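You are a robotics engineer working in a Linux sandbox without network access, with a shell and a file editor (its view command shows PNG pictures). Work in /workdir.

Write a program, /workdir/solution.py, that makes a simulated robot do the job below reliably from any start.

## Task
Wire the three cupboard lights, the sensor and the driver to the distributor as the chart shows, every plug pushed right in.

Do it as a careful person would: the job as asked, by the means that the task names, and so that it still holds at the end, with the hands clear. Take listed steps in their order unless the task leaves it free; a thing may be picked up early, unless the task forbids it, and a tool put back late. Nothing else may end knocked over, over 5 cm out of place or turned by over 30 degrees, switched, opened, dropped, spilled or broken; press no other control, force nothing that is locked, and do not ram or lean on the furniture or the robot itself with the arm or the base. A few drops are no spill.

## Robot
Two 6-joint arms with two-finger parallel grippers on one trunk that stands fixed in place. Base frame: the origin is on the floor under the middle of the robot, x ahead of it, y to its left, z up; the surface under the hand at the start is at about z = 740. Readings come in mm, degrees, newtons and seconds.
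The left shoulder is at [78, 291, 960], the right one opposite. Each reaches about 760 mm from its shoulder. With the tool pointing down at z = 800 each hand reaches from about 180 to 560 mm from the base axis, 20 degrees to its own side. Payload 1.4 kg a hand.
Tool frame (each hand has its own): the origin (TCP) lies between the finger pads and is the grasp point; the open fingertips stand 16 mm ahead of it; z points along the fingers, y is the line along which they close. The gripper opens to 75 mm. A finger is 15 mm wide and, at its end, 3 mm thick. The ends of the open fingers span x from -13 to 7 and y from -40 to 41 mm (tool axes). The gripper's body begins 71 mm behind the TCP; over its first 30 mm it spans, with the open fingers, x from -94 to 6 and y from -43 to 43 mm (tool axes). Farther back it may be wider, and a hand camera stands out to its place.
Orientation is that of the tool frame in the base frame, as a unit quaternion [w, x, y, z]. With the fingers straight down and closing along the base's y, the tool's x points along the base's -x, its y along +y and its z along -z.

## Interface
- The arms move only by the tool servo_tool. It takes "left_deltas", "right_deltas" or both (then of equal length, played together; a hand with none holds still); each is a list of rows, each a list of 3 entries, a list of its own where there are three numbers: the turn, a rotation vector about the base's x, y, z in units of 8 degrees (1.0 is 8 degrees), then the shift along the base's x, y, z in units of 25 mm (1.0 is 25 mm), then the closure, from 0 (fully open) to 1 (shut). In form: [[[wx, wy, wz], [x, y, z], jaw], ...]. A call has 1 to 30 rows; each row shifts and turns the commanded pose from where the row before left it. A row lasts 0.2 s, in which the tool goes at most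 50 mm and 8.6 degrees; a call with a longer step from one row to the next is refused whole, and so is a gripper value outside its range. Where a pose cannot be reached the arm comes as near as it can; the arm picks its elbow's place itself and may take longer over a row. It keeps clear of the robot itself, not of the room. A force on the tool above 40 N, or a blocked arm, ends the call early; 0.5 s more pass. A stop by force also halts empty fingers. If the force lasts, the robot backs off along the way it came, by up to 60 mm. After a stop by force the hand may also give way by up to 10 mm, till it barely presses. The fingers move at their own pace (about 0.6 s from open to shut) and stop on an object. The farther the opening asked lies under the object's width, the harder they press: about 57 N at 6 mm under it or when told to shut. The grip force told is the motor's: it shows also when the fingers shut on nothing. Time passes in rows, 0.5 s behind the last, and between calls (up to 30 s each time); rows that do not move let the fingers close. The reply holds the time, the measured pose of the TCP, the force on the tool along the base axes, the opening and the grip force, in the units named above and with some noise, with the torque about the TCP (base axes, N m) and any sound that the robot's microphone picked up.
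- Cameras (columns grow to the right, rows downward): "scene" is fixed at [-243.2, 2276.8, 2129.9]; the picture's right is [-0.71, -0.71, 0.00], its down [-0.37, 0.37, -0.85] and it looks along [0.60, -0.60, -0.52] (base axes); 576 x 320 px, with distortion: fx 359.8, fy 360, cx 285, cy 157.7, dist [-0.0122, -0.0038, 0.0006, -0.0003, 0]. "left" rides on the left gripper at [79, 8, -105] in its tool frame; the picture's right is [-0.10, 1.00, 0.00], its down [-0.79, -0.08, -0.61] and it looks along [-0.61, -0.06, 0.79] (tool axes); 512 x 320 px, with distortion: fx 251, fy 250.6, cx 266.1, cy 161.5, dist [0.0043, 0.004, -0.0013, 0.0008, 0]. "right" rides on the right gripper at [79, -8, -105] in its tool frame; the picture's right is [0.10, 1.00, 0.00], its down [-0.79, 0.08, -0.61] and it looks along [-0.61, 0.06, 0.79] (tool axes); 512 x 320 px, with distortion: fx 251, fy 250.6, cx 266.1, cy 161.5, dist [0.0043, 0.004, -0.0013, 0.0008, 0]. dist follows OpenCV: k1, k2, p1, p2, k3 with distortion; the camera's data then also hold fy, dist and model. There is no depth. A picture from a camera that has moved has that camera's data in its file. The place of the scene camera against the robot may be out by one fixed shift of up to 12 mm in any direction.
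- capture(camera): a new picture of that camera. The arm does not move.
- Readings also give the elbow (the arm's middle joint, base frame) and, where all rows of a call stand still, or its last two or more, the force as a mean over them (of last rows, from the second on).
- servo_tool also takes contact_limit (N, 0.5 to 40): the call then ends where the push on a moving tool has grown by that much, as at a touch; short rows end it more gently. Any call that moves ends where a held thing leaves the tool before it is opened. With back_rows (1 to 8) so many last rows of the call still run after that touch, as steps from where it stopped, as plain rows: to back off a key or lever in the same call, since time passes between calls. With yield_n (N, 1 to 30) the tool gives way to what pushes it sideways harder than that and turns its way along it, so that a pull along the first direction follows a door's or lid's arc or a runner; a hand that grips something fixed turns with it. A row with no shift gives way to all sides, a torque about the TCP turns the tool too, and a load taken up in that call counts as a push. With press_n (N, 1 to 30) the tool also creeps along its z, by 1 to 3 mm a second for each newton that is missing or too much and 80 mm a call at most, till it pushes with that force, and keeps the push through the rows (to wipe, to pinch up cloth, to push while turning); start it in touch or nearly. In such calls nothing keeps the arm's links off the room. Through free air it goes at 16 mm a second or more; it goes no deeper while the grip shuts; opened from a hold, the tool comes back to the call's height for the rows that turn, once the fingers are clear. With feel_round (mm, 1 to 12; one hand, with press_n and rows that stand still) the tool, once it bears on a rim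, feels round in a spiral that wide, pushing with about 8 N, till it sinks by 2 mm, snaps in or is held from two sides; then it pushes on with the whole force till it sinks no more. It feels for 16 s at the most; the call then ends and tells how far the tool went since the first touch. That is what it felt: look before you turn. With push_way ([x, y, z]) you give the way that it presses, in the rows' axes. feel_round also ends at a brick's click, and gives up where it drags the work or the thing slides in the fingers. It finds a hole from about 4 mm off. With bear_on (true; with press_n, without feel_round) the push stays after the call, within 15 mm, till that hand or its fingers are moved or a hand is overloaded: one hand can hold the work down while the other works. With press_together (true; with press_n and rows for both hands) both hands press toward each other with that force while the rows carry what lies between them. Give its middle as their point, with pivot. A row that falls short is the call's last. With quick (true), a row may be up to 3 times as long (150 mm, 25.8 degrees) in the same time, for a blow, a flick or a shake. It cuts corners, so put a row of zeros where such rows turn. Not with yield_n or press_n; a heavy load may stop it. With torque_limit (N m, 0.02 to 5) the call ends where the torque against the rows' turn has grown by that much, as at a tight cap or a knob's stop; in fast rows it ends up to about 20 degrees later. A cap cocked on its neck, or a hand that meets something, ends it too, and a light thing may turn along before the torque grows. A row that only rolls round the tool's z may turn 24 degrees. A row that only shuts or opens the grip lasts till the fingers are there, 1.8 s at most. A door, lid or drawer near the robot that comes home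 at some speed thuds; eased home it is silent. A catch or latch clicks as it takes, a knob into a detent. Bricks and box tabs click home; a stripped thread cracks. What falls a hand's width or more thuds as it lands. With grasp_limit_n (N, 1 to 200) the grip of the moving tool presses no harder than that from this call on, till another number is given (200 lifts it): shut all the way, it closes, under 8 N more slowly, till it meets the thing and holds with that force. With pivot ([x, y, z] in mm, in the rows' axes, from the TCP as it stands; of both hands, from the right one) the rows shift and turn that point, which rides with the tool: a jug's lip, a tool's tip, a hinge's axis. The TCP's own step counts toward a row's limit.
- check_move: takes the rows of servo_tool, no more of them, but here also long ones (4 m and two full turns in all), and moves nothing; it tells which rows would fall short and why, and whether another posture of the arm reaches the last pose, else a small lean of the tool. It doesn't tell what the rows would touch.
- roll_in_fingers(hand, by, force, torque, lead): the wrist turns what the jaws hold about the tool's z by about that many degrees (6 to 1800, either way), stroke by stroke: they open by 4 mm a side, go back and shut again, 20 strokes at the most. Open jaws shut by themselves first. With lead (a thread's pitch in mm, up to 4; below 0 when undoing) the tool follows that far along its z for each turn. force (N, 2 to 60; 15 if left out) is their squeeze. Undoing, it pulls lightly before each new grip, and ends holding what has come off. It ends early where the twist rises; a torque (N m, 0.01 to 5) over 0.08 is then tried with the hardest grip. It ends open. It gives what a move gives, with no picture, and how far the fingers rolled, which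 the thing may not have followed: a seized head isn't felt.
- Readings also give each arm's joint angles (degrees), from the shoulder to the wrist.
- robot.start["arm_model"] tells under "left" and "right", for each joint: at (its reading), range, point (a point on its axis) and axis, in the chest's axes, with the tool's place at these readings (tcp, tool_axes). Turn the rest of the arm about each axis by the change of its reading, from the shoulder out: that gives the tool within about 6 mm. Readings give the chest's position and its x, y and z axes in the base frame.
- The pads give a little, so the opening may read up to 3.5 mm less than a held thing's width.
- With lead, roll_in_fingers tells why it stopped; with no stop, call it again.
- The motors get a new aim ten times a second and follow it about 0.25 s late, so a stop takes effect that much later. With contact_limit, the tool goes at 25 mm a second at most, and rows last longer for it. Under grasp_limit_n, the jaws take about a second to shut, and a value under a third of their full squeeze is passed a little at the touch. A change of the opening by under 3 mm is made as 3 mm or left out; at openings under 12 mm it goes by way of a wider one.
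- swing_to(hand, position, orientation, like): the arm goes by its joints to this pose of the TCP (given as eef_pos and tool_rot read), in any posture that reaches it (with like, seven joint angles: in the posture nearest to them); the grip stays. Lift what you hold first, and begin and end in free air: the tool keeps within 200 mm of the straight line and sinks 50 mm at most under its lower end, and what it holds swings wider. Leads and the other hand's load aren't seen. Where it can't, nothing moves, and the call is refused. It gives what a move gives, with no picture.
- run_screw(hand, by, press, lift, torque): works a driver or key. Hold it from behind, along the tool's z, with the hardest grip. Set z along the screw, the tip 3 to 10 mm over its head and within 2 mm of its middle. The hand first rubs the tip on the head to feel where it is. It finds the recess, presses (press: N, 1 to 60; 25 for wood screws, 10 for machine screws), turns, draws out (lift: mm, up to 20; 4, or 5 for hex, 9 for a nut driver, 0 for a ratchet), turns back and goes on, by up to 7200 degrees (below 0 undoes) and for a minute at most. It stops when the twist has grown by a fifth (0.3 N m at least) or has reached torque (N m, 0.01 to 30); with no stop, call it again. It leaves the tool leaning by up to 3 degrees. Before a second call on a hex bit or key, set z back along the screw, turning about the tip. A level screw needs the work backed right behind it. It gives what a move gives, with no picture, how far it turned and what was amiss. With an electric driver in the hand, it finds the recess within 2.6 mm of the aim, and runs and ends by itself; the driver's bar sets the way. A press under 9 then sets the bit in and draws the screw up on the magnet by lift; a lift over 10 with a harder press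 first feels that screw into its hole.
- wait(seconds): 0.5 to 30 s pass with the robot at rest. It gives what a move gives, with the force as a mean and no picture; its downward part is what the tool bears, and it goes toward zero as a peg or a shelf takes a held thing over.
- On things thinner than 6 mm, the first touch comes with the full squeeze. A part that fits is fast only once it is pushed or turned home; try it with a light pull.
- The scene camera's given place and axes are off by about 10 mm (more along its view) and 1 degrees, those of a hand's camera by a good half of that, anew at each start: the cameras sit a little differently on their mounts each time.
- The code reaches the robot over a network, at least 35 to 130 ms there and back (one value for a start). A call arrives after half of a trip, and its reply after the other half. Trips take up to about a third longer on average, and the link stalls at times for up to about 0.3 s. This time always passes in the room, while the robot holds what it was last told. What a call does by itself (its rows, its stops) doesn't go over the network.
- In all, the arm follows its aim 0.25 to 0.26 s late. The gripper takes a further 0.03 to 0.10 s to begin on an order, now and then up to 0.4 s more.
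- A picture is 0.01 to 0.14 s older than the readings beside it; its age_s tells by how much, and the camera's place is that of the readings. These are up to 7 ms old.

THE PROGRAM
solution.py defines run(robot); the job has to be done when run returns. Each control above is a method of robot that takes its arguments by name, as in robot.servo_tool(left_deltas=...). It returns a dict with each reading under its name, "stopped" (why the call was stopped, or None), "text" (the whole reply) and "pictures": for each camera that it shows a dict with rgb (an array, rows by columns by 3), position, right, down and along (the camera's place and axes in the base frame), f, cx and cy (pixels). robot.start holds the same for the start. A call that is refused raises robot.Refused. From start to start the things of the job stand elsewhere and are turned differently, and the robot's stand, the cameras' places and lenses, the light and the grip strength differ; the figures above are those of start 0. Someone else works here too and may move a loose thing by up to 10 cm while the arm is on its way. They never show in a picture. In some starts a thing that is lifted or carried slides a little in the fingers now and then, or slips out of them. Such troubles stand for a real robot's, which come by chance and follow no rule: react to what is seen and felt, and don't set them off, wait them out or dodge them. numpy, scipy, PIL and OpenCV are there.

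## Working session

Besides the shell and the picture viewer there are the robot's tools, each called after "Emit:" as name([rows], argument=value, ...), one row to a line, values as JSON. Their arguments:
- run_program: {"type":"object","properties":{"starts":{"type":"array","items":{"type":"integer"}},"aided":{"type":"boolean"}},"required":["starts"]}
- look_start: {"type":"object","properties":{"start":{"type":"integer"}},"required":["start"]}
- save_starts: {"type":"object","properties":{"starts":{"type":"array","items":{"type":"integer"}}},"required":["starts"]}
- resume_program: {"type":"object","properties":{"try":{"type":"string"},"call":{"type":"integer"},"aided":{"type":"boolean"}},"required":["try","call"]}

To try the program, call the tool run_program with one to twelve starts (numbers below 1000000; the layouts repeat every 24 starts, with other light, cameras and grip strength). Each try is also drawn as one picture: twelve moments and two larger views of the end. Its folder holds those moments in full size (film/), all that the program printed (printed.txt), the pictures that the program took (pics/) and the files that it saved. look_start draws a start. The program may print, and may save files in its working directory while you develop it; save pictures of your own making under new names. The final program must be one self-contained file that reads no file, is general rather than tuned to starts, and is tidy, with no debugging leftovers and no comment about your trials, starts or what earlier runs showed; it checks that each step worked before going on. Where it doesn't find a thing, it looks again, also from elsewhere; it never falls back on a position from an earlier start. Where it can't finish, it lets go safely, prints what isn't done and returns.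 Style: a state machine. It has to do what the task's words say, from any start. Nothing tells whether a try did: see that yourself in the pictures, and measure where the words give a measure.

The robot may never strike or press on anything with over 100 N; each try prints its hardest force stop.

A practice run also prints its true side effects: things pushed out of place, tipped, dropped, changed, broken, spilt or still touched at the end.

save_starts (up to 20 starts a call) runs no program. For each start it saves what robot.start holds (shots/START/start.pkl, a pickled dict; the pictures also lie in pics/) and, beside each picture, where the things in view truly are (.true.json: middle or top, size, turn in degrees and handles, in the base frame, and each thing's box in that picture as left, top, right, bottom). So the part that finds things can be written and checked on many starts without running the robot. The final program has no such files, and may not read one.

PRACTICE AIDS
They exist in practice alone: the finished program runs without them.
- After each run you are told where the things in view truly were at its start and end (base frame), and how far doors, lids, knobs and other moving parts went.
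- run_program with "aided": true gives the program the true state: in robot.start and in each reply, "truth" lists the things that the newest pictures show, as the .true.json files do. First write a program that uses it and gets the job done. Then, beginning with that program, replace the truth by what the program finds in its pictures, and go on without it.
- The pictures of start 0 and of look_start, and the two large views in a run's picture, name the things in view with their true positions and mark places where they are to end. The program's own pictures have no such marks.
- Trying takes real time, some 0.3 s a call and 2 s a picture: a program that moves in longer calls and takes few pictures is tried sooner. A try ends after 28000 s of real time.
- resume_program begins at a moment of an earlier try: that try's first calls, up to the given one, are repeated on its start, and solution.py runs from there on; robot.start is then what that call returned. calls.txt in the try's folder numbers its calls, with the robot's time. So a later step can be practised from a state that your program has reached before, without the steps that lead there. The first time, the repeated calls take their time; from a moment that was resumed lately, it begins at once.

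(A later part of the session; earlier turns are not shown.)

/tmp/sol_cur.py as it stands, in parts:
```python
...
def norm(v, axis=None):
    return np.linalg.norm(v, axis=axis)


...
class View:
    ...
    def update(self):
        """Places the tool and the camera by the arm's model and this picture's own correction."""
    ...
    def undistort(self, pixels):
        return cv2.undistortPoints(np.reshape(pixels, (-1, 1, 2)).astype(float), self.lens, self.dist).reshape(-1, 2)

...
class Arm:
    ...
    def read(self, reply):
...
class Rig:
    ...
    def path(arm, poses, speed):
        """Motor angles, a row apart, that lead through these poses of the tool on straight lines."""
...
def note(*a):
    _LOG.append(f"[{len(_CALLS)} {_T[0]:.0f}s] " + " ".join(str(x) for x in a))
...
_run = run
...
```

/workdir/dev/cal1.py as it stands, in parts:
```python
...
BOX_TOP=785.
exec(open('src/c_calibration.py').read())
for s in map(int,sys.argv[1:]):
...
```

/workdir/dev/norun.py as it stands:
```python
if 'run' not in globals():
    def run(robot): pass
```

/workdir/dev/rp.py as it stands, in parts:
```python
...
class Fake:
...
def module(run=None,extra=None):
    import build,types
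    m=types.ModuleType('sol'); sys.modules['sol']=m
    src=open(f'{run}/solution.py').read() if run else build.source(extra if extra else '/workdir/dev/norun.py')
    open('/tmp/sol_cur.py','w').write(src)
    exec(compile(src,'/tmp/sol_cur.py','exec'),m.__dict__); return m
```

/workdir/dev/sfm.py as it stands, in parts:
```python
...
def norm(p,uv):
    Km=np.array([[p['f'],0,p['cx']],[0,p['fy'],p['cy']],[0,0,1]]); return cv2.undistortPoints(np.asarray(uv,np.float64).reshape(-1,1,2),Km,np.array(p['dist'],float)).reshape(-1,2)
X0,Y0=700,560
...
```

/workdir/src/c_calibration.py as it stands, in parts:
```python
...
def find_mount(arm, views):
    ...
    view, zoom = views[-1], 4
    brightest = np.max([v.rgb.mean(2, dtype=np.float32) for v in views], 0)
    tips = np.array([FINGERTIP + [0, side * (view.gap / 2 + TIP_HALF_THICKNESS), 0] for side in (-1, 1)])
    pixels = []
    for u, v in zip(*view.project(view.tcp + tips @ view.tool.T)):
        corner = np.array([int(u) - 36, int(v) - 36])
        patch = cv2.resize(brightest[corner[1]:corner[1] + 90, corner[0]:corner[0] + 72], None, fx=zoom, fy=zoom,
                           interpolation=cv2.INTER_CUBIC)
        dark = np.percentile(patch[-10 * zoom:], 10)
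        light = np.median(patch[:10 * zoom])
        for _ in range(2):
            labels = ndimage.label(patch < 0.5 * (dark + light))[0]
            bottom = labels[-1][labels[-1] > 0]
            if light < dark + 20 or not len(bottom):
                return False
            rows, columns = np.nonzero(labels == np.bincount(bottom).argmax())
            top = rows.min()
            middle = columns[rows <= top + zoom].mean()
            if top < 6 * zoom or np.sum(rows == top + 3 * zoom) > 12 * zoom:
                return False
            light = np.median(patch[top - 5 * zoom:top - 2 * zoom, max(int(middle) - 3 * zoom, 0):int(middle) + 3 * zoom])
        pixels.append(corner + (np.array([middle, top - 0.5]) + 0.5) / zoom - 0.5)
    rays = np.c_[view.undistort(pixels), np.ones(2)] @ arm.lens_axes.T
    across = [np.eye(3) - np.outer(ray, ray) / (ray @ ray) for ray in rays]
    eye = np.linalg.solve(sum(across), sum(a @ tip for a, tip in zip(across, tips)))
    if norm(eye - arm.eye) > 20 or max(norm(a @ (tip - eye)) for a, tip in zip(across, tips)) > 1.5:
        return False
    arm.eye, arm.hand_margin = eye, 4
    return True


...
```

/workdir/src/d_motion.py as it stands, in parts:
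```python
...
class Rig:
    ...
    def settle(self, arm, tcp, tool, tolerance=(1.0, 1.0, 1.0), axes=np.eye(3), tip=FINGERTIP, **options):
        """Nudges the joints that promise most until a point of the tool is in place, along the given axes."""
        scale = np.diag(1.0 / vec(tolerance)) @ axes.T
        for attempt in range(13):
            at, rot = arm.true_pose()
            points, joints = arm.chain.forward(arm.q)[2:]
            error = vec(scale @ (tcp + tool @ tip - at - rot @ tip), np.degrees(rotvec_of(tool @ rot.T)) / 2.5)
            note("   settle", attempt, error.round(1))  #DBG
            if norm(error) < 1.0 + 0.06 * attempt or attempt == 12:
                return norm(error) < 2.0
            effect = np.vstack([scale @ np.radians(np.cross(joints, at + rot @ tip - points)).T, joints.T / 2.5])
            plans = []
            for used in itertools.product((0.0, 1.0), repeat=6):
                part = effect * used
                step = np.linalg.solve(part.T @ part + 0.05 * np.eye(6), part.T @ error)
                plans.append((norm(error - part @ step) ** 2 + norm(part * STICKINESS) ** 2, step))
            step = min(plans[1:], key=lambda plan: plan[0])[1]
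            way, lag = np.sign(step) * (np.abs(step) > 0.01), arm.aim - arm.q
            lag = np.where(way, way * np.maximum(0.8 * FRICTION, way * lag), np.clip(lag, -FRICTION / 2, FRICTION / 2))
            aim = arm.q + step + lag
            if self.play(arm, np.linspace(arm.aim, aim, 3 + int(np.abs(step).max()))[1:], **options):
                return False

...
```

Emit:
run_program(starts=[0,2,4,5,6,8,9,11,13,14,16,20])

```text
start 0: the program ran to its end; ended at 136 s after 96 calls; force stops 0; side effects: none; picture: runs/008_start0/film.png
truly, at the start (base frame, mm): white lead middle [280.0, 91.0, 742.0]; white plug middle [305.0, 326.0, 746.0], turned -90.0 degrees; white plug middle [257.0, -144.0, 746.0], turned 74.0 degrees; white lead middle [370.0, 23.0, 742.0]; white plug middle [360.0, 259.0, 746.0], turned -43.0 degrees; white plug middle [378.0, -213.0, 746.0], turned 49.0 degrees; white lead middle [387.0, 132.0, 742.0]; white plug middle [361.0, 367.0, 746.0], turned -106.0 degrees; white plug middle [412.0, -103.0, 746.0], turned 77.0 degrees; black lead middle [470.0, 166.0, 743.0]; black plug middle [469.0, 319.0, 746.0], turned -112.0 degrees; black plug middle [469.0, 12.0, 746.0], turned 101.0 degrees; red lead middle [401.0, -192.0, 747.0]; red plug middle [294.0, -222.0, 746.0], turned -170.0 degrees
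truly, at the end (base frame, mm): white lead middle [280.0, 91.0, 742.0]; white lead middle [370.0, 23.0, 742.0]; white plug middle [378.0, -213.0, 746.0], turned 49.0 degrees; white lead middle [387.0, 132.0, 742.0]; white plug middle [412.0, -103.0, 746.0], turned 77.0 degrees; black lead middle [470.0, 166.0, 743.0]; black plug middle [469.0, 319.0, 746.0], turned -112.0 degrees; black plug middle [469.0, 12.0, 746.0], turned 101.0 degrees; red lead middle [401.0, -192.0, 747.0]; red plug middle [294.0, -222.0, 746.0], turned -170.0 degrees; blue rag middle [38.0, -629.0, 843.0], its own corners [[142.0, -509.0, 843.0], [-75.0, -523.0, 844.0], [-63.0, -742.0, 843.0], [155.0, -729.0, 844.0]], 100% lying open

start 2: the program ran to its end; ended at 131 s after 99 calls; force stops 0; side effects: none; picture: runs/008_start2/film.png
truly, at the start (base frame, mm): white lead middle [349.0, 94.0, 742.0]; white plug middle [393.0, 324.0, 746.0], turned -95.0 degrees; white plug middle [307.0, -138.0, 746.0], turned 74.0 degrees; white lead middle [364.0, 30.0, 743.0]; white plug middle [342.0, 264.0, 746.0], turned -79.0 degrees; white plug middle [360.0, -204.0, 746.0], turned 56.0 degrees; white lead middle [416.0, 101.0, 742.0]; white plug middle [458.0, 333.0, 746.0], turned -138.0 degrees; white plug middle [373.0, -132.0, 746.0], turned 86.0 degrees; black lead middle [441.0, 27.0, 744.0]; black plug middle [390.0, 170.0, 747.0], turned -65.0 degrees; black plug middle [471.0, -124.0, 746.0], turned -180.0 degrees; red lead middle [434.0, -286.0, 747.0]; red plug middle [350.0, -299.0, 746.0], turned 65.0 degrees; manifold leaflet middle [709.0, -260.0, 873.0], turned 90.0 degrees
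truly, at the end (base frame, mm): white lead middle [349.0, 94.0, 742.0]; white plug middle [393.0, 324.0, 746.0], turned -95.0 degrees; white plug middle [307.0, -138.0, 746.0], turned 74.0 degrees; white lead middle [364.0, 30.0, 743.0]; white plug middle [342.0, 264.0, 746.0], turned -79.0 degrees; white plug middle [360.0, -204.0, 746.0], turned 56.0 degrees; white lead middle [416.0, 101.0, 742.0]; white plug middle [458.0, 333.0, 746.0], turned -138.0 degrees; white plug middle [373.0, -132.0, 746.0], turned 86.0 degrees; black lead middle [441.0, 27.0, 744.0]; black plug middle [390.0, 170.0, 747.0], turned -65.0 degrees; black plug middle [471.0, -124.0, 746.0], turned -180.0 degrees; red lead middle [434.0, -286.0, 747.0]; red plug middle [350.0, -299.0, 746.0], turned 65.0 degrees; blue rag middle [38.0, -729.0, 843.0], its own corners [[142.0, -609.0, 843.0], [-75.0, -623.0, 844.0], [-63.0, -842.0, 843.0], [155.0, -829.0, 844.0]], 100% lying open

start 4: the program ran to its end; ended at 128 s after 97 calls; force stops 0; side effects: none; picture: runs/008_start4/film.png
truly, at the start (base frame, mm): white lead middle [325.0, 50.0, 742.0]; white plug middle [318.0, 287.0, 746.0], turned -82.0 degrees; white plug middle [333.0, -186.0, 746.0], turned 81.0 degrees; white lead middle [455.0, 22.0, 742.0]; white plug middle [399.0, 251.0, 746.0], turned -91.0 degrees; white plug middle [507.0, -207.0, 746.0], turned 92.0 degrees; white lead middle [488.0, -18.0, 743.0]; white plug middle [511.0, 217.0, 746.0], turned -141.0 degrees; white plug middle [446.0, -249.0, 746.0], turned 157.0 degrees; black lead middle [484.0, -7.0, 744.0]; black plug middle [460.0, 141.0, 746.0], turned 20.0 degrees; black plug middle [453.0, -154.0, 746.0], turned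 56.0 degrees; red lead middle [465.0, -236.0, 747.0]; red plug middle [367.0, -247.0, 746.0], turned 75.0 degrees
truly, at the end (base frame, mm): white lead middle [325.0, 50.0, 742.0]; white plug middle [333.0, -186.0, 746.0], turned 81.0 degrees; white lead middle [455.0, 22.0, 742.0]; white plug middle [507.0, -207.0, 746.0], turned 92.0 degrees; white lead middle [488.0, -18.0, 743.0]; white plug middle [511.0, 217.0, 746.0], turned -141.0 degrees; white plug middle [446.0, -249.0, 746.0], turned 157.0 degrees; black lead middle [484.0, -7.0, 744.0]; black plug middle [460.0, 141.0, 746.0], turned 20.0 degrees; black plug middle [453.0, -154.0, 746.0], turned 56.0 degrees; red lead middle [465.0, -236.0, 747.0]; red plug middle [367.0, -247.0, 746.0], turned 75.0 degrees; blue rag middle [88.0, -679.0, 843.0], its own corners [[192.0, -559.0, 843.0], [-25.0, -573.0, 844.0], [-13.0, -792.0, 843.0], [205.0, -779.0, 844.0]], 100% lying open

start 5: the program ran to its end; ended at 143 s after 106 calls; force stops 0; side effects: none; picture: runs/008_start5/film.png
truly, at the start (base frame, mm): white lead middle [291.0, 101.0, 742.0]; white plug middle [311.0, 336.0, 746.0], turned -89.0 degrees; white plug middle [273.0, -135.0, 746.0], turned 75.0 degrees; white lead middle [394.0, 172.0, 742.0]; white plug middle [449.0, 402.0, 746.0], turned -106.0 degrees; white plug middle [338.0, -58.0, 746.0], turned 60.0 degrees; white lead middle [401.0, 44.0, 743.0]; white plug middle [391.0, 279.0, 746.0], turned -111.0 degrees; white plug middle [398.0, -192.0, 746.0], turned 66.0 degrees; black lead middle [445.0, 135.0, 743.0]; black plug middle [442.0, 288.0, 746.0], turned -111.0 degrees; black plug middle [446.0, -19.0, 746.0], turned 100.0 degrees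; red lead middle [422.0, -201.0, 747.0]; red plug middle [330.0, -245.0, 746.0], turned 33.0 degrees
truly, at the end (base frame, mm): white lead middle [291.0, 101.0, 742.0]; white plug middle [273.0, -135.0, 746.0], turned 75.0 degrees; white lead middle [394.0, 172.0, 742.0]; white plug middle [449.0, 402.0, 746.0], turned -106.0 degrees; white plug middle [338.0, -58.0, 746.0], turned 60.0 degrees; white lead middle [401.0, 44.0, 743.0]; white plug middle [391.0, 279.0, 746.0], turned -111.0 degrees; white plug middle [398.0, -192.0, 746.0], turned 66.0 degrees; black lead middle [445.0, 135.0, 743.0]; black plug middle [442.0, 288.0, 746.0], turned -111.0 degrees; black plug middle [446.0, -19.0, 746.0], turned 100.0 degrees; red lead middle [422.0, -201.0, 747.0]; red plug middle [330.0, -245.0, 746.0], turned 33.0 degrees; blue rag middle [38.0, -629.0, 843.0], its own corners [[143.0, -509.0, 843.0], [-75.0, -523.0, 844.0], [-62.0, -742.0, 843.0], [155.0, -729.0, 844.0]], 100% lying open

start 6: the program ran to its end; ended at 131 s after 92 calls; force stops 0; side effects: none; picture: runs/008_start6/film.png
truly, at the start (base frame, mm): white lead middle [373.0, 156.0, 743.0]; white plug middle [444.0, 378.0, 746.0], turned -77.0 degrees; white plug middle [307.0, -69.0, 747.0], turned 81.0 degrees; white lead middle [312.0, 76.0, 742.0]; white plug middle [354.0, -155.0, 746.0], turned 77.0 degrees; white lead middle [370.0, 151.0, 743.0]; white plug middle [366.0, 386.0, 746.0], turned -83.0 degrees; white plug middle [366.0, -84.0, 746.0], turned 77.0 degrees; black lead middle [440.0, 36.0, 743.0]; black plug middle [471.0, 186.0, 746.0], turned -124.0 degrees; black plug middle [407.0, -114.0, 746.0], turned 89.0 degrees; red lead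 middle [434.0, -203.0, 747.0]; red plug middle [351.0, -254.0, 746.0], turned 44.0 degrees; wiring chart middle [737.0, 283.0, 872.0], turned -95.0 degrees; manifold leaflet middle [709.0, -160.0, 873.0], turned 90.0 degrees
truly, at the end (base frame, mm): white lead middle [373.0, 156.0, 743.0]; white plug middle [354.0, -155.0, 746.0], turned 77.0 degrees; white lead middle [370.0, 151.0, 743.0]; black lead middle [440.0, 36.0, 743.0]; black plug middle [471.0, 186.0, 746.0], turned -124.0 degrees; black plug middle [407.0, -114.0, 746.0], turned 89.0 degrees; red lead middle [434.0, -203.0, 747.0]; red plug middle [351.0, -254.0, 746.0], turned 44.0 degrees; blue rag middle [38.0, -629.0, 843.0], its own corners [[142.0, -509.0, 843.0], [-75.0, -523.0, 844.0], [-63.0, -742.0, 843.0], [155.0, -729.0, 844.0]], 100% lying open

start 8: the program ran to its end; ended at 138 s after 103 calls; force stops 0; side effects: none; picture: runs/008_start8/film.png
truly, at the start (base frame, mm): white lead middle [289.0, 161.0, 742.0]; white plug middle [265.0, 396.0, 746.0], turned -78.0 degrees; white plug middle [315.0, -74.0, 746.0], turned 86.0 degrees; white lead middle [424.0, 43.0, 742.0]; white plug middle [472.0, 272.0, 746.0], turned -86.0 degrees; white plug middle [383.0, -189.0, 746.0], turned 61.0 degrees; white lead middle [350.0, 140.0, 742.0]; white plug middle [311.0, 373.0, 746.0], turned -102.0 degrees; white plug middle [389.0, -93.0, 746.0], turned 81.0 degrees; black lead middle [441.0, 185.0, 744.0]; black plug middle [418.0, 336.0, 746.0], turned -7.0 degrees; black plug middle [465.0, 33.0, 746.0], turned 45.0 degrees; red lead middle [412.0, -188.0, 747.0]; red plug middle [315.0, -199.0, 746.0], turned 51.0 degrees; manifold leaflet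 middle [709.0, -160.0, 873.0], turned 90.0 degrees
truly, at the end (base frame, mm): white lead middle [424.0, 43.0, 742.0]; white plug middle [472.0, 272.0, 746.0], turned -86.0 degrees; white plug middle [383.0, -189.0, 746.0], turned 61.0 degrees; white plug middle [389.0, -93.0, 746.0], turned 81.0 degrees; black lead middle [441.0, 185.0, 744.0]; black plug middle [465.0, 33.0, 746.0], turned 45.0 degrees; red lead middle [412.0, -188.0, 747.0]; red plug middle [315.0, -199.0, 746.0], turned 51.0 degrees; blue rag middle [38.0, -629.0, 843.0], its own corners [[142.0, -509.0, 843.0], [-75.0, -523.0, 844.0], [-63.0, -742.0, 843.0], [155.0, -729.0, 844.0]], 100% lying open

start 9: the program ran to its end; ended at 127 s after 94 calls; force stops 0; side effects: none; picture: runs/008_start9/film.png
truly, at the start (base frame, mm): white lead middle [303.0, 129.0, 743.0]; white plug middle [294.0, 365.0, 746.0], turned -39.0 degrees; white plug middle [335.0, -104.0, 747.0], turned 103.0 degrees; white lead middle [413.0, 152.0, 742.0]; white plug middle [470.0, 381.0, 746.0], turned -117.0 degrees; white plug middle [358.0, -77.0, 746.0], turned 53.0 degrees; white lead middle [322.0, -29.0, 742.0]; white plug middle [372.0, 202.0, 746.0], turned 166.0 degrees; white plug middle [272.0, -260.0, 746.0], turned -126.0 degrees; black lead middle [451.0, 92.0, 743.0]; black plug middle [448.0, 246.0, 746.0], turned -126.0 degrees; black plug middle [454.0, -62.0, 746.0], turned 104.0 degrees; red lead middle [421.0, -237.0, 747.0]; red plug middle [333.0, -242.0, 746.0], turned 52.0 degrees; wiring chart middle [711.0, 233.0, 872.0], turned -89.0 degrees; manifold leaflet middle [709.0, -210.0, 873.0], turned 90.0 degrees
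truly, at the end (base frame, mm): white lead middle [413.0, 152.0, 742.0]; white lead middle [322.0, -29.0, 742.0]; white plug middle [272.0, -260.0, 746.0], turned -126.0 degrees; black lead middle [451.0, 92.0, 743.0]; black plug middle [448.0, 246.0, 746.0], turned -126.0 degrees; black plug middle [454.0, -62.0, 746.0], turned 104.0 degrees; red lead middle [421.0, -237.0, 747.0]; red plug middle [333.0, -242.0, 746.0], turned 52.0 degrees; blue rag middle [38.0, -679.0, 843.0], its own corners [[142.0, -559.0, 843.0], [-75.0, -573.0, 844.0], [-63.0, -792.0, 843.0], [155.0, -779.0, 844.0]], 100% lying open

start 11: the program ran to its end; ended at 60 s after 43 calls; force stops 0; side effects: none; picture: runs/008_start11/film.png
truly, at the start (base frame, mm): white lead middle [486.0, -97.0, 742.0]; white plug middle [302.0, -246.0, 746.0], turned 28.0 degrees; white lead middle [571.0, -217.0, 742.0]; white plug middle [407.0, -388.0, 746.0], turned 26.0 degrees; white lead middle [495.0, -194.0, 742.0]; white plug middle [332.0, -365.0, 746.0], turned 31.0 degrees; black lead middle [559.0, -173.0, 743.0]; black plug middle [447.0, -278.0, 746.0], turned 55.0 degrees; red lead middle [310.0, -446.0, 747.0]; red plug middle [226.0, -413.0, 746.0], turned 6.0 degrees
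truly, at the end (base frame, mm): white lead middle [486.0, -97.0, 742.0]; white plug middle [302.0, -246.0, 746.0], turned 28.0 degrees; white lead middle [571.0, -217.0, 742.0]; white plug middle [407.0, -388.0, 746.0], turned 26.0 degrees; white lead middle [495.0, -194.0, 742.0]; white plug middle [658.0, -23.0, 746.0], turned -153.0 degrees; white plug middle [332.0, -365.0, 746.0], turned 31.0 degrees; black lead middle [559.0, -173.0, 743.0]; black plug middle [447.0, -278.0, 746.0], turned 55.0 degrees; red lead middle [310.0, -446.0, 747.0]; red plug middle [226.0, -413.0, 746.0], turned 6.0 degrees; manifold leaflet middle [530.0, -615.0, 873.0], turned 45.0 degrees
   ~~~~^^^^^^^^^^^^^
  File "solution.py", line 842, in run
    v=visit(arm,board.place(a,mid+s*l,850),tool_axes(board.heading,0),'lead')
  File "solution.py", line 826, in visit
    parked.discard(arm); travel(arm,tcp,tool); v=rig.look(arm); v.tag=tag; V.append(v); return v
                         ~~~~~~^^^^^^^^^^^^^^
  File "solution.py", line 819, in travel
    rig.move(arm,*poses,(tcp,tool))
    ~~~~~~~~^^^^^^^^^^^^^^^^^^^^^^^
  File "solution.py", line 627, in move
    raise Trouble(f"the {arm.hand} arm was stopped: {stopped}")
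<run_path>.Trouble: the right arm was stopped: out of reach

start 13: the program ran to its end; ended at 128 s after 92 calls; force stops 0; side effects: none; picture: runs/008_start13/film.png
truly, at the start (base frame, mm): white lead middle [280.0, 129.0, 742.0]; white plug middle [286.0, 365.0, 746.0], turned -85.0 degrees; white plug middle [276.0, -107.0, 746.0], turned 78.0 degrees; white lead middle [396.0, 188.0, 742.0]; white plug middle [455.0, 417.0, 746.0], turned -125.0 degrees; white plug middle [339.0, -41.0, 746.0], turned 48.0 degrees; white lead middle [464.0, 39.0, 742.0]; white plug middle [467.0, 275.0, 746.0], turned -109.0 degrees; white plug middle [457.0, -197.0, 746.0], turned 70.0 degrees; black lead middle [448.0, 130.0, 743.0]; black plug middle [445.0, 283.0, 746.0], turned -114.0 degrees; black plug middle [454.0, -24.0, 746.0], turned 108.0 degrees; red lead middle [417.0, -201.0, 747.0]; red plug middle [324.0, -241.0, 746.0], turned 15.0 degrees
truly, at the end (base frame, mm): white lead middle [280.0, 129.0, 742.0]; white lead middle [396.0, 188.0, 742.0]; white lead middle [464.0, 39.0, 742.0]; white plug middle [467.0, 275.0, 746.0], turned -109.0 degrees; white plug middle [457.0, -197.0, 746.0], turned 70.0 degrees; black lead middle [448.0, 130.0, 743.0]; black plug middle [445.0, 283.0, 746.0], turned -114.0 degrees; black plug middle [454.0, -24.0, 746.0], turned 108.0 degrees; red lead middle [417.0, -201.0, 747.0]; red plug middle [324.0, -241.0, 746.0], turned 15.0 degrees; blue rag middle [38.0, -629.0, 843.0], its own corners [[142.0, -509.0, 843.0], [-75.0, -523.0, 844.0], [-63.0, -742.0, 843.0], [155.0, -729.0, 844.0]], 100% lying open

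start 14: the program ran to its end; ended at 125 s after 95 calls; force stops 0; side effects: none; picture: runs/008_start14/film.png
truly, at the start (base frame, mm): white lead middle [353.0, 39.0, 742.0]; white plug middle [306.0, 270.0, 746.0], turned -69.0 degrees; white plug middle [401.0, -193.0, 746.0], turned 89.0 degrees; white lead middle [417.0, 160.0, 743.0]; white plug middle [469.0, 390.0, 746.0], turned -93.0 degrees; white plug middle [350.0, -65.0, 747.0], turned 69.0 degrees; white lead middle [371.0, 128.0, 742.0]; white plug middle [339.0, 361.0, 746.0], turned -107.0 degrees; white plug middle [406.0, -105.0, 746.0], turned 88.0 degrees; black lead middle [440.0, 82.0, 744.0]; black plug middle [391.0, 227.0, 747.0], turned -69.0 degrees; black plug middle [470.0, -68.0, 746.0], turned -158.0 degrees; red lead middle [418.0, -189.0, 747.0]; red plug middle [321.0, -207.0, 746.0], turned 75.0 degrees
truly, at the end (base frame, mm): white lead middle [353.0, 39.0, 742.0]; white plug middle [401.0, -193.0, 746.0], turned 89.0 degrees; white lead middle [417.0, 160.0, 743.0]; white lead middle [371.0, 128.0, 742.0]; white plug middle [406.0, -105.0, 746.0], turned 88.0 degrees; black lead middle [440.0, 82.0, 744.0]; black plug middle [391.0, 227.0, 747.0], turned -69.0 degrees; black plug middle [470.0, -68.0, 746.0], turned -158.0 degrees; red lead middle [418.0, -189.0, 747.0]; red plug middle [321.0, -207.0, 746.0], turned 75.0 degrees; blue rag middle [38.0, -629.0, 843.0], its own corners [[142.0, -509.0, 843.0], [-75.0, -523.0, 844.0], [-63.0, -742.0, 843.0], [155.0, -729.0, 844.0]], 100% lying open

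start 16: the program ran to its end; ended at 127 s after 91 calls; force stops 0; side effects: none; picture: runs/008_start16/film.png
truly, at the start (base frame, mm): white lead middle [282.0, 125.0, 742.0]; white plug middle [270.0, 360.0, 746.0], turned -81.0 degrees; white plug middle [296.0, -111.0, 746.0], turned 83.0 degrees; white lead middle [472.0, 194.0, 742.0]; white plug middle [476.0, 431.0, 746.0], turned -100.0 degrees; white plug middle [468.0, -42.0, 746.0], turned 65.0 degrees; white lead middle [419.0, 74.0, 742.0]; white plug middle [373.0, 303.0, 746.0], turned -84.0 degrees; white plug middle [466.0, -156.0, 746.0], turned 79.0 degrees; black lead middle [395.0, 162.0, 744.0]; black plug middle [412.0, 314.0, 746.0], turned -48.0 degrees; black plug middle [376.0, 10.0, 746.0], turned 45.0 degrees; red lead middle [431.0, -188.0, 747.0]; red plug middle [348.0, -200.0, 746.0], turned 67.0 degrees; manifold leaflet middle [709.0, -160.0, 873.0], turned 90.0 degrees
truly, at the end (base frame, mm): white lead middle [282.0, 125.0, 742.0]; white lead middle [472.0, 194.0, 742.0]; white plug middle [468.0, -42.0, 746.0], turned 65.0 degrees; white lead middle [419.0, 74.0, 742.0]; white plug middle [466.0, -156.0, 746.0], turned 79.0 degrees; black lead middle [395.0, 162.0, 744.0]; black plug middle [376.0, 10.0, 746.0], turned 45.0 degrees; red lead middle [431.0, -188.0, 747.0]; red plug middle [348.0, -200.0, 746.0], turned 67.0 degrees; blue rag middle [38.0, -629.0, 843.0], its own corners [[142.0, -509.0, 843.0], [-75.0, -523.0, 844.0], [-63.0, -742.0, 843.0], [155.0, -729.0, 844.0]], 100% lying open

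start 20: the program ran to its end; ended at 123 s after 93 calls; force stops 0; side effects: none; picture: runs/008_start20/film.png
truly, at the start (base frame, mm): white lead middle [331.0, 200.0, 742.0]; white plug middle [336.0, 436.0, 746.0], turned -76.0 degrees; white plug middle [332.0, -36.0, 746.0], turned 78.0 degrees; white lead middle [400.0, 99.0, 743.0]; white plug middle [349.0, 328.0, 746.0], turned -65.0 degrees; white plug middle [468.0, -125.0, 746.0], turned 47.0 degrees; white lead middle [440.0, 130.0, 742.0]; white plug middle [466.0, 363.0, 746.0], turned -109.0 degrees; white plug middle [406.0, -101.0, 746.0], turned 57.0 degrees; black lead middle [465.0, 117.0, 743.0]; black plug middle [467.0, 271.0, 746.0], turned -113.0 degrees; black plug middle [460.0, -36.0, 746.0], turned 98.0 degrees; red lead middle [414.0, -187.0, 747.0]; red plug middle [319.0, -194.0, 746.0], turned 66.0 degrees; blue rag middle [38.0, -629.0, 843.0], its own corners [[142.0, -509.0, 843.0], [-75.0, -523.0, 844.0], [-63.0, -742.0, 843.0], [155.0, -729.0, 844.0]], 100% lying open; wiring chart middle [740.0, 315.0, 872.0], turned -94.0 degrees
truly, at the end (base frame, mm): white lead middle [331.0, 200.0, 742.0]; white lead middle [400.0, 99.0, 743.0]; white plug middle [468.0, -125.0, 746.0], turned 47.0 degrees; white lead middle [440.0, 130.0, 742.0]; white plug middle [406.0, -101.0, 746.0], turned 57.0 degrees; black lead middle [465.0, 117.0, 743.0]; black plug middle [467.0, 271.0, 746.0], turned -113.0 degrees; black plug middle [460.0, -36.0, 746.0], turned 98.0 degrees; red lead middle [414.0, -187.0, 747.0]; red plug middle [319.0, -194.0, 746.0], turned 66.0 degrees; blue rag middle [38.0, -629.0, 843.0], its own corners [[142.0, -509.0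, 843.0], [-75.0, -523.0, 844.0], [-63.0, -742.0, 843.0], [155.0, -729.0, 844.0]], 100% lying open
```

```bash
cd /workdir; cat runs/008_start11/log.txt | cut -c1-200; grep -h -E "mount|fit|agree|settled|cpu|Error|unreach" runs/008_start*/log.txt | cut -c1-90 | paste -sd' ' | sed 's/\(cpu [0-9.]*\)/\1\n/g' | sed 's/\[[0-9]* [0-9]*s\]//g'
```

```text
[11 11s] mount True
[22 24s] mount True
[22 24s] fit [324, 524]
[22 24s] board [ 492.43 -330.93    0.  ] -45.0 0.70545405
[43 60s] Traceback (most recent call last):
  File "solution.py", line 883, in run
    _run(_Rec(robot))
    ~~~~^^^^^^^^^^^^^
  File "solution.py", line 842, in run
    v=visit(arm,board.place(a,mid+s*l,850),tool_axes(board.heading,0),'lead')
  File "solution.py", line 826, in visit
    parked.discard(arm); travel(arm,tcp,tool); v=rig.look(arm); v.tag=tag; V.append(v); return v
                         ~~~~~~^^^^^^^^^^^^^^
  File "solution.py", line 819, in travel
    rig.move(arm,*poses,(tcp,tool))
    ~~~~~~~~^^^^^^^^^^^^^^^^^^^^^^^
  File "solution.py", line 627, in move
    raise Trouble(f"the {arm.hand} arm was stopped: {stopped}")
<run_path>.Trouble: the right arm was stopped: out of reach

[43 60s] cpu 8.541423319
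 mount True  mount True  fit [792, 497]  unreachable right chart [361.86 243.99 960.  ]  fit [2432, 1847]  agree 127  settled True  settled True  cpu 15.45097921
  mount True  mount True  fit [324, 524]  cpu 8.541423319
  mount True  mount False  fit [824, 744]  unreachable right chart [385.86 237.99 960.  ]  fit [2575, 2685]  agree 124  settled True  settled True  cpu 15.04877365
  mount True  mount True  fit [674, 460]  unreachable right chart [354.19 259.33 960.  ]  fit [2534, 1634]  agree 137  settled True  settled True  cpu 15.025866622
  mount True  mount False  fit [924, 675]  unreachable right sock [394.89 161.21 830.  ]  unreachable right chart [374.1  251.03 960.  ]  fit [2929, 2137]  agree 118  settled True  settled True  cpu 15.40230171
  mount True  mount True  fit [948, 656]  fit [3245, 2146]  agree 144  settled True  settled True  cpu 15.788401216
  mount True  mount True  fit [638, 606]  unreachable right sock [388.87 163.21 830.  ]  unreachable right chart [368.08 253.03 960.  ]  fit [1953, 1819]  agree 124  settled True  settled True  cpu 14.877423188
  mount True  mount True  fit [894, 635]  unreachable right chart [415.92 194.99 960.  ]  fit [2983, 2010]  agree 119  settled True  settled True  cpu 15.495133546
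  mount True  mount True  fit [677, 404]  unreachable right chart [376.54 235.21 960.  ]  fit [2174, 1198]  agree 129  settled True  settled False  cpu 15.700822555
  mount True  mount True  fit [721, 679]  unreachable right sock [400.32 155.62 830.  ]  unreachable right chart [381.89 245.96 960.  ]  fit [2191, 1892]  agree 116  settled True  settled True  cpu 15.390893196
  mount True  mount False  fit [1005, 696]  unreachable right sock [391.71 164.37 830.  ]  unreachable right chart [370.14 254.01 960.  ]  fit [3099, 2002]  agree 117  settled True  settled True  cpu 15.468173795
  mount True  mount True  fit [865, 517]  unreachable right chart [366.07 201.01 960.  ]  fit [2767, 1518]  agree 136  settled True  settled True  cpu 15.892766024
```

```bash
cd /workdir; grep -h -E "settle " runs/008_start*/log.txt | awk '{if($4==0)printf "\n"; $1="";$2="";$3="";$4=""; gsub(/[\[\]]/,""); split($0,a," "); printf "(%s %s %s) ", a[1],a[2],a[3]}' | cut -c1-230; python3 - <<'E'
import sys; sys.path.insert(0,'/workdir/dev')
from rp import *
f=Fake('runs/008_start11'); print(); print([l for l in f.calls[-1][2]['text'].split('\n') if 'reach' in l], f.calls[-1][2]['right_joint angles'],f.calls[-1][2]['right_eef_pos'])
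out=[]
for s in (13,16,8,0):
    f=Fake(f'runs/008_start{s}'); ims=[f.start['pictures']['right']['rgb']]+[cv2.imread(p)[:,:,::-1] for p in f.pics if 'right' in p][:5]
    out.append(cv2.resize(np.max(ims,0)[80:200,150:390],None,fx=3.5,fy=3.5,interpolation=cv2.INTER_CUBIC))
cv2.imwrite('view/a.png',np.vstack([np.hstack(out[i:i+2]) for i in(0,2)])[:,:,::-1])
E
```

```text
(-0.1 -1.2 -0.9) (-0.2 0.6 -1.2) (1.5 -0.3 0.8) (0.8 -0.2 0.) 
(0.4 -0.8 -1.8) (0.7 1.7 -0.9) (0.4 -1.6 -0.5) (0.5 0.3 -0.4) 
(-0.1 0.6 -1.5) (0.8 -0.3 0.1) 
(-1.2 -0.2 -0.6) (0.2 -0.2 0.8) 
(0.1 1.3 -1.9) (0.6 -1.3 1.3) (0.3 -0.9 1.3) (-0.6 0.6 0.3) 
(0.8 -1.2 0.) (0.3 -0.2 -1.) (0.3 0. -1.) 
(-0.2 0.4 -0.5) 
(-0.3 -0.2 -2.1) (1.5 -2. 0.5) (1.1 -2.7 0.3) (-0.3 0.5 -0.9) 
(0.1 -0.2 -1.6) (1.4 -0.9 1.3) (0.3 -1.9 0.2) (-0.1 2.2 -0.3) (-0.6 -0.8 -0.6) (-0.3 1.1 -0.5) (-0.5 -0.5 -0.6) 
(0.2 3.5 -2.2) (-0.1 0.4 0.3) 
(1.1 0.4 -1.3) (1.5 -0.7 3.9) (-0.6 0.6 2.4) (-0. 0.4 -0.2) 
(0.1 -0.5 -2.9) (0.5 0.2 1.5) (-0. -0.2 0.9) 
(-0.2 2.6 -1.4) (0.9 0.3 -0.1) 
(-0.4 -0.4 -2.7) (-0.4 2.5 -1.6) (0.3 -0.9 -1.3) (0.1 -1.3 -1.2) (0.4 -0.1 -1.1) (0.4 -0.7 -0.9) (0.5 0.3 -0.6) 
(-0. 2.1 -2.2) (0.5 -0.6 1.4) (0.2 -1.8 1.5) (-0.9 -0.7 0.5) (-0.9 -0.6 0.4) 
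(-0.1 -0.7 -2.5) (0.3 -0.8 1.5) (-0.5 1.8 1.4) (-0.9 -1.3 1.7) (-1.3 -3.8 0.8) (-0.9 -1.5 1.4) (-1.1 -0.2 1.5) (-1. 0.3 1.4) (-0.8 -0.3 1.6) (-0.8 -0.5 1.6) (-0.4 2.5 1.6) (-0.8 -1.5 1.8) (-0.9 -2.1 2.1) 
(-0.2 3.2 -1.) (0.5 0.2 0.5) 
(-0. 0.1 -2.6) (0.4 -0.5 0.9) (-0. -1.6 0.6) (-0.3 0.7 0.5) 
(0.3 0. -3.1) (0.4 1.9 1.9) (-0.6 -0.9 1.2) (-0.6 0.2 1.3) (-1.2 0.6 1.) (-1.3 -1. 0.9) (-1.3 -0.8 1.3) (0.2 0.8 2.6) (-0.2 2.2 -0.) (-0.2 0.8 -0.1) 
(-1.3 -2.6 -0.4) (-1.1 0.4 -0.3) (-1.1 -0.3 -0.6) (0.5 -0.2 1.) (-0.7 1.7 0.2) (-0.6 1.1 0.3) (-0.7 -0.2 0.4) 
(-0.7 1.8 -0.3) (-0.2 0.6 0.4) 
(-0.4 2.6 -4.3) (0.3 -1.3 3.7) (0. -2.3 3.9) (-0.3 0.7 0.4) 

["right hand out of reach, approached as far as the arm can: row 2 (row 2: the arm would meet the robot's body; short by 27.0 mm and 0.0 degrees)"] [-48.3, -4.5, 0.0, 141.2, 41.7, 88.7, -2.6] [177.0, -428.5, 844.8]
```

View /workdir/view/a.png

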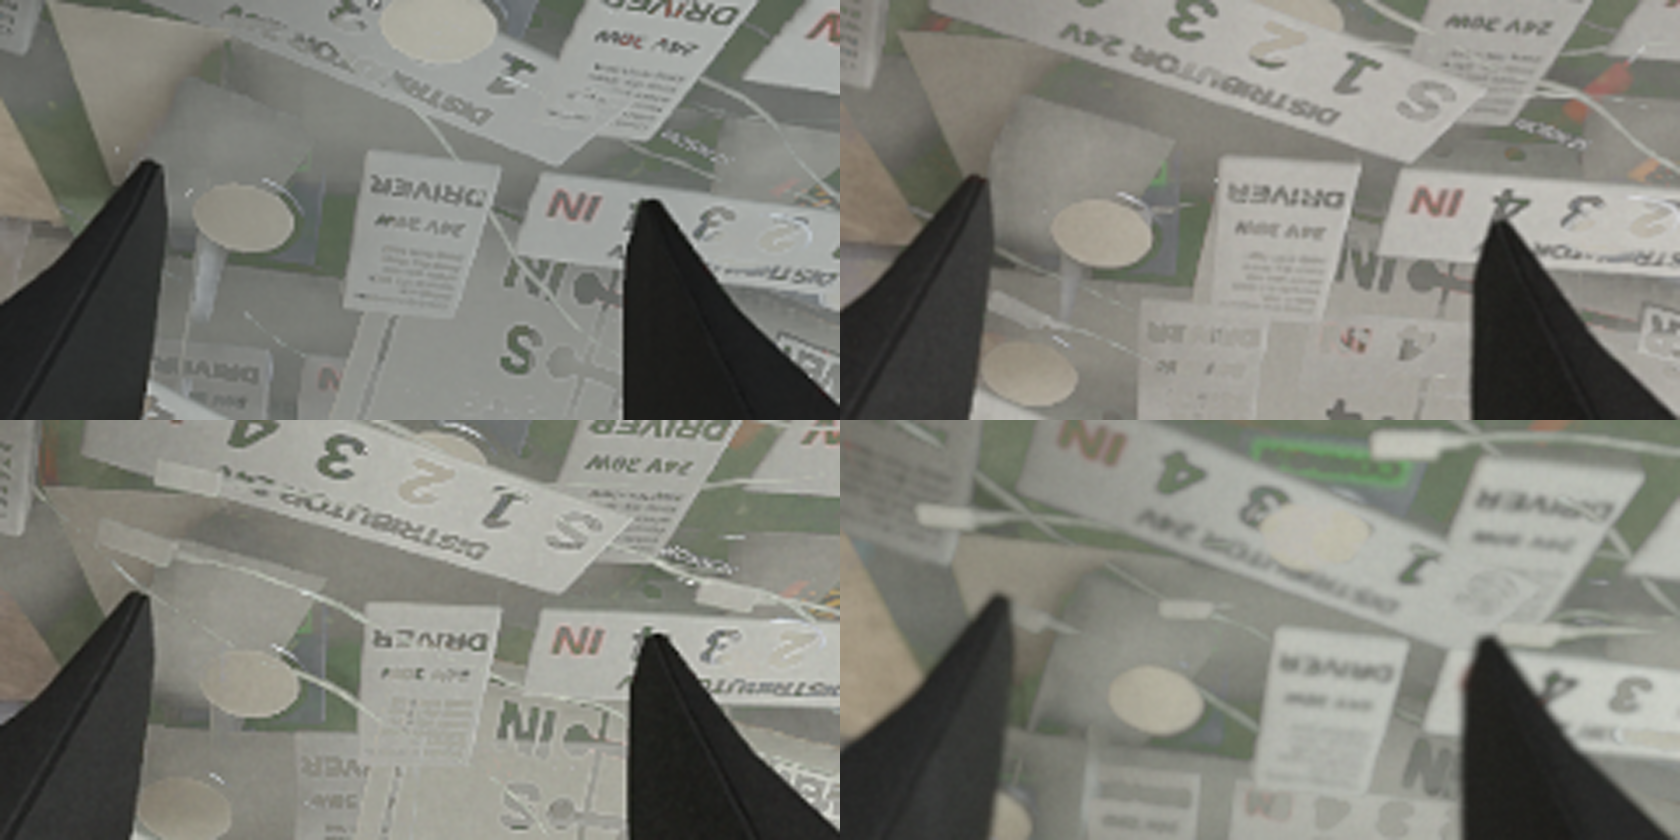

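```bash
cd /workdir && python3 - <<'E'
p='src/c_calibration.py'; s=open(p).read()
a=s.index("        dark = np.percentile(patch[-10"); b=s.index("    rays = np.c_[view.undistort(pixels), np.ones(2)]")
s=s[:a]+'''        dark = np.percentile(patch[-10 * zoom:], 10)
        light = min(np.percentile(patch[:14 * zoom], 5), dark + 70.0)
        labels = ndimage.label(patch < 0.5 * (dark + light))[0]
        bottom = labels[-1][labels[-1] > 0]
        if light < dark + 20 or not len(bottom):
            return False
        rows, columns = np.nonzero(labels == np.bincount(bottom).argmax())
        top = rows.min()
        if top < 6 * zoom or not 4 * zoom < np.sum(rows == top + 3 * zoom) < 12 * zoom:
            return False
        pixels.append(corner + (np.array([columns[rows <= top + zoom].mean(), top - 0.5]) + 0.5) / zoom - 0.5)
'''+s[b:]
s=s.replace("    if norm(eye - arm.eye) > 20 or","    note('tips', np.round(pixels, 1).tolist(), eye - arm.told_eye, [norm(a @ (tip - eye)).round(2) for a, tip in zip(across, tips)])  #DBG\n    if norm(eye - arm.told_eye) > 20 or")
open(p,'w').write(s)
p='src/d_motion.py'; s=open(p).read()
s=s.replace("plans.append((norm(error - part @ step) ** 2 +","plans.append((3.0 * norm(error - part @ step) ** 2 +")
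open(p,'w').write(s)
E
cat > dev/cache.py <<'E'
import sys; sys.path.insert(0,'/workdir/dev')
from rp import *
for run in sys.argv[1:]:
    m=module(extra='dev/exp5.py'); f=Fake(run)
    try: m._run(f)
    except (End,m.Trouble): pass
    print(run,*[l[7:] for l in m._LOG if 'tips' in l or 'mount' in l]); print('    ',[l[7:] for l in m._LOG if 'board' in l][-1]); 
    for a in m.D['rig'].arms: print('    ',a.model)
    D=m.D; 
    for v in D['V']: v.update()
    D=dict(V=D['V'],board=D['board'],arms=D['rig'].arms)
    for v in D['V']: v.log=None
    pickle.dump(D,open(f'dev/D{run.split("start")[1]}.pkl','wb'))
E
rm -f dev/m*.pkl dev/b*.pkl; (python3 dev/cache.py runs/008_start{0,2,4,5,6,8} > /tmp/a.txt &  python3 dev/cache.py runs/008_start{9,11,13,14,16,20} > /tmp/b.txt; wait; cat /tmp/a.txt /tmp/b.txt | sed 's/np.float64//g')
```

```text
runs/008_start0 tips [[192.0, 134.8], [339.2, 123.2]] [-6.38  0.69  7.01] [(0.23), (0.23)] mount True tips [[195.0, 129.8], [334.8, 142.0]] [-0.53  1.4   4.12] [(0.08), (0.08)] mount True
     board [467.66  20.45   0.  ] -0.73 [-0.   -0.    0.   -0.24] 128 127 0.27
     [ 0.63 -0.51  0.13  1.98 -0.44  1.24  0.27  0.09  2.15  4.22 -0.08  0.43  0.02  2.54 -0.3  -2.65  1.28]
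     [-0.36 -0.44  0.15  3.71  1.89  0.46  0.27  0.03  2.3   3.27 -0.18 -0.03  0.26  2.87 -0.52 -3.2   0.66]
runs/008_start2 tips [[214.1, 147.2], [342.1, 136.5]] [10.08 -6.85 -5.35] [(0.06), (0.06)] mount True tips [[199.3, 123.8], [340.8, 137.8]] [-3.01 -2.28  4.42] [(0.56), (0.56)] mount True
     board [491.32 -76.83   0.  ] -0.7 [ 0.   -0.    0.   -0.49] 145 145 0.13
     [ 0.23 -1.05 -0.04 -3.85 -1.44 -2.57  0.34  0.24  1.99  3.4   0.07 -0.07 -0.19  2.99  0.86 -3.32  2.  ]
     [-1.01 -1.03 -0.05 -2.02 -0.86 -0.31  0.35  0.21  2.39  4.24 -0.05  0.01 -0.17  1.92  0.39 -2.96  1.19]
runs/008_start4 tips [[185.1, 132.0], [329.1, 121.0]] [-6.91  4.84  4.33] [(0.39), (0.39)] mount True tips [[192.1, 125.5], [335.0, 136.2]] [-5.04  2.56  5.21] [(0.32), (0.32)] mount True
     board [525.02 -25.27   0.  ] -0.29 [-0.   -0.    0.   -0.59] 121 121 0.21
     [-0.37 -1.27  0.27  0.16 -1.23  1.42  0.36  0.4   2.32  4.94  0.24 -0.2  -0.19  2.52  0.13 -2.99  0.95]
     [-0.7  -1.    0.09  0.97 -0.19  4.32  0.3   0.35  2.1   3.43 -0.44  0.8   0.8   3.3  -1.14 -3.33  0.68]
diverged at 92 capture servo_tool
runs/008_start5 tips [[188.1, 132.5], [336.6, 119.8]] [-8.8   1.86  7.66] [(0.01), (0.01)] mount True tips [[191.7, 125.5], [346.1, 137.5]] [-9.81 -0.53 14.26] [(0.24), (0.24)] mount True
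     board [480.64  12.95   0.  ] -1.41 [-0.    0.   -0.   -0.35] 128 128 0.2
     [ 0.99 -0.83  0.19 -2.16 -1.45  4.18  0.3   0.12  2.05  3.43 -0.03  0.33 -0.3   2.4  -0.   -3.12  2.17]
     [-1.58 -1.19  0.76  0.9   0.34 -1.12  0.39  0.17  2.33  3.23 -0.11 -0.18  0.18  2.8  -0.55 -3.55  1.61]
diverged at 51 servo_tool capture
runs/008_start6 tips [[198.5, 146.0], [337.6, 135.0]] [ 2.38 -1.41  4.3 ] [(0.15), (0.15)] mount True tips [[186.5, 115.8], [343.5, 129.8]] [-12.22   2.33  13.19] [(0.13), (0.13)] mount True
     board [486.04  24.1    0.  ] -1.0 0.7740965
     [ 1.52 -0.68 -0.45 -1.81  1.86 -3.2   0.25  0.01  1.96  2.78  0.02  0.24  0.26  2.46 -0.1  -2.86  1.71]
     [-0.51 -0.58 -0.25  0.56  1.52  2.26  0.19  0.04  2.08  3.4   0.04  0.34  0.08  2.22  0.21 -2.85  1.64]
runs/008_start8 tips [[188.2, 148.0], [336.1, 136.5]] [-1.29  2.51 12.24] [(0.14), (0.14)] mount True tips [[188.2, 128.5], [337.1, 140.8]] [-5.11  3.14 10.82] [(0.1), (0.1)] mount True
     board [480.    35.65   0.  ] 0.85 [-0.   -0.   -0.   -0.19] 133 133 0.18
     [-0.35 -0.57  0.13  1.01  1.77 -0.62  0.26  0.1   2.03  4.77  0.11  0.32  0.01  1.87  0.07 -2.78  1.29]
     [ 0.43 -0.66  0.02 -1.22 -1.39  0.43  0.26  0.04  1.92  3.2  -0.35  0.61  0.38  2.97 -0.84 -3.3   1.26]
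runs/008_start9 tips [[200.6, 132.8], [337.7, 121.5]] [-2.53 -1.4  -1.54] [(0.11), (0.11)] mount True tips [[208.6, 130.5], [348.5, 143.2]] [-1.65 -7.16  5.44] [(0.28), (0.28)] mount True
     board [477.36 -18.9    0.  ] 0.85 [-0.    0.    0.   -0.98] 140 137 0.22
     [-1.   -1.02  0.46  0.69 -0.19  6.02  0.42  0.28  2.21  4.77  0.35 -0.17 -0.43  2.71 -0.04 -3.29  1.83]
     [ 1.05 -1.67  1.37 -2.44  1.48  2.71  0.47  0.33  1.96  3.48 -0.11  0.7   0.18  2.56  0.08 -4.16  3.48]
runs/008_start11 tips [[192.2, 138.5], [323.6, 127.8]] [ 2.89  5.03 -4.4 ] [(0.17), (0.17)] mount True tips [[205.2, 119.5], [342.3, 130.8]] [-3.71 -2.86 -1.44] [(0.08), (0.08)] mount True
     board [ 492.43 -330.93    0.  ] -45.0 0.7039035
     [ 0.8  -0.76  0.07 -0.37 -1.07  1.43  0.33  0.02  1.94  3.08 -0.07 -0.13 -0.15  2.62  0.1  -2.86  1.65]
     [-0.51 -0.89  0.25  1.67  1.35 -1.03  0.27  0.07  2.19  3.38 -0.2   0.33  0.07  2.27 -0.34 -3.06  1.79]
runs/008_start13 tips [[186.5, 136.5], [340.4, 123.8]] [-8.94  0.15 12.5 ] [(0.13), (0.13)] mount True tips [[191.8, 125.2], [335.3, 136.8]] [-3.79  3.06  5.85] [(0.13), (0.13)] mount True
     board [490.73  17.62   0.  ] -0.74 [ 0.    0.   -0.   -0.43] 138 136 0.24
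     [ 0.38 -0.93  0.23 -3.57 -1.43  2.17  0.34  0.13  1.86  2.79 -0.67  0.33 -0.31  2.25  0.35 -2.92  3.59]
     [-0.73 -0.72  0.63 -2.19  0.81 -4.04  0.37  0.09  1.97  3.69  0.03 -0.45  0.15  2.6  -1.09 -3.94  4.66]
runs/008_start14 tips [[203.9, 143.0], [340.1, 130.0]] [ 3.03 -3.37  0.69] [(0.49), (0.49)] mount True tips [[183.4, 126.2], [325.0, 139.8]] [-1.69  7.44  4.85] [(0.38), (0.38)] mount True
     board [474.41  42.5    0.  ] 2.03 [ 0.  -0.   0.  -0.2] 143 135 0.35
     [-1.2  -0.34  0.46  3.24  1.89 -2.68  0.25 -0.    2.07  4.48 -0.73 -0.51  0.35  2.06 -0.41 -2.95  1.58]
     [ 2.36 -0.37  0.19 -1.53  1.07 -1.15  0.22 -0.08  1.83  3.63 -0.03 -0.23  0.01  2.82 -0.18 -3.49  3.66]
runs/008_start16 tips [[195.4, 134.5], [338.8, 123.0]] [-4.54 -0.27  4.3 ] [(0.13), (0.13)] mount True mount False
     board [484.1   32.63   0.  ] 0.76 [-0.    0.   -0.   -0.01] 118 118 0.24
     [-0.66 -0.64 -0.06  0.37  0.54 -0.26  0.23 -0.02  2.18  4.27  0.31 -0.13  0.17  2.31 -0.38 -2.84  0.84]
     [ 0.72  0.08  0.09 -2.36  0.91  0.81  0.18 -0.06  0.77  2.47 -0.22  0.06 -0.49 -2.29  1.35  2.47 -1.37]
runs/008_start20 tips [[198.6, 139.5], [348.4, 127.0]] [-6.42 -4.35 10.49] [(0.01), (0.01)] mount True tips [[193.6, 128.5], [336.9, 139.8]] [-2.46 -0.55  7.15] [(0.26), (0.26)] mount True
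     board [479.22  33.49   0.  ] 0.69 [-0.    0.   -0.   -0.34] 124 123 0.19
     [-0.84 -1.16  0.88 -0.18 -0.14  0.32  0.26  0.16  1.97  3.46  0.26  0.35 -0.14  2.88  0.26 -3.31  1.51]
     [ 0.27 -1.2   0.53 -1.43 -1.32 -0.2   0.39  0.14  2.31  3.93 -0.06 -0.45 -0.14  2.25  0.38 -3.11  1.73]
```

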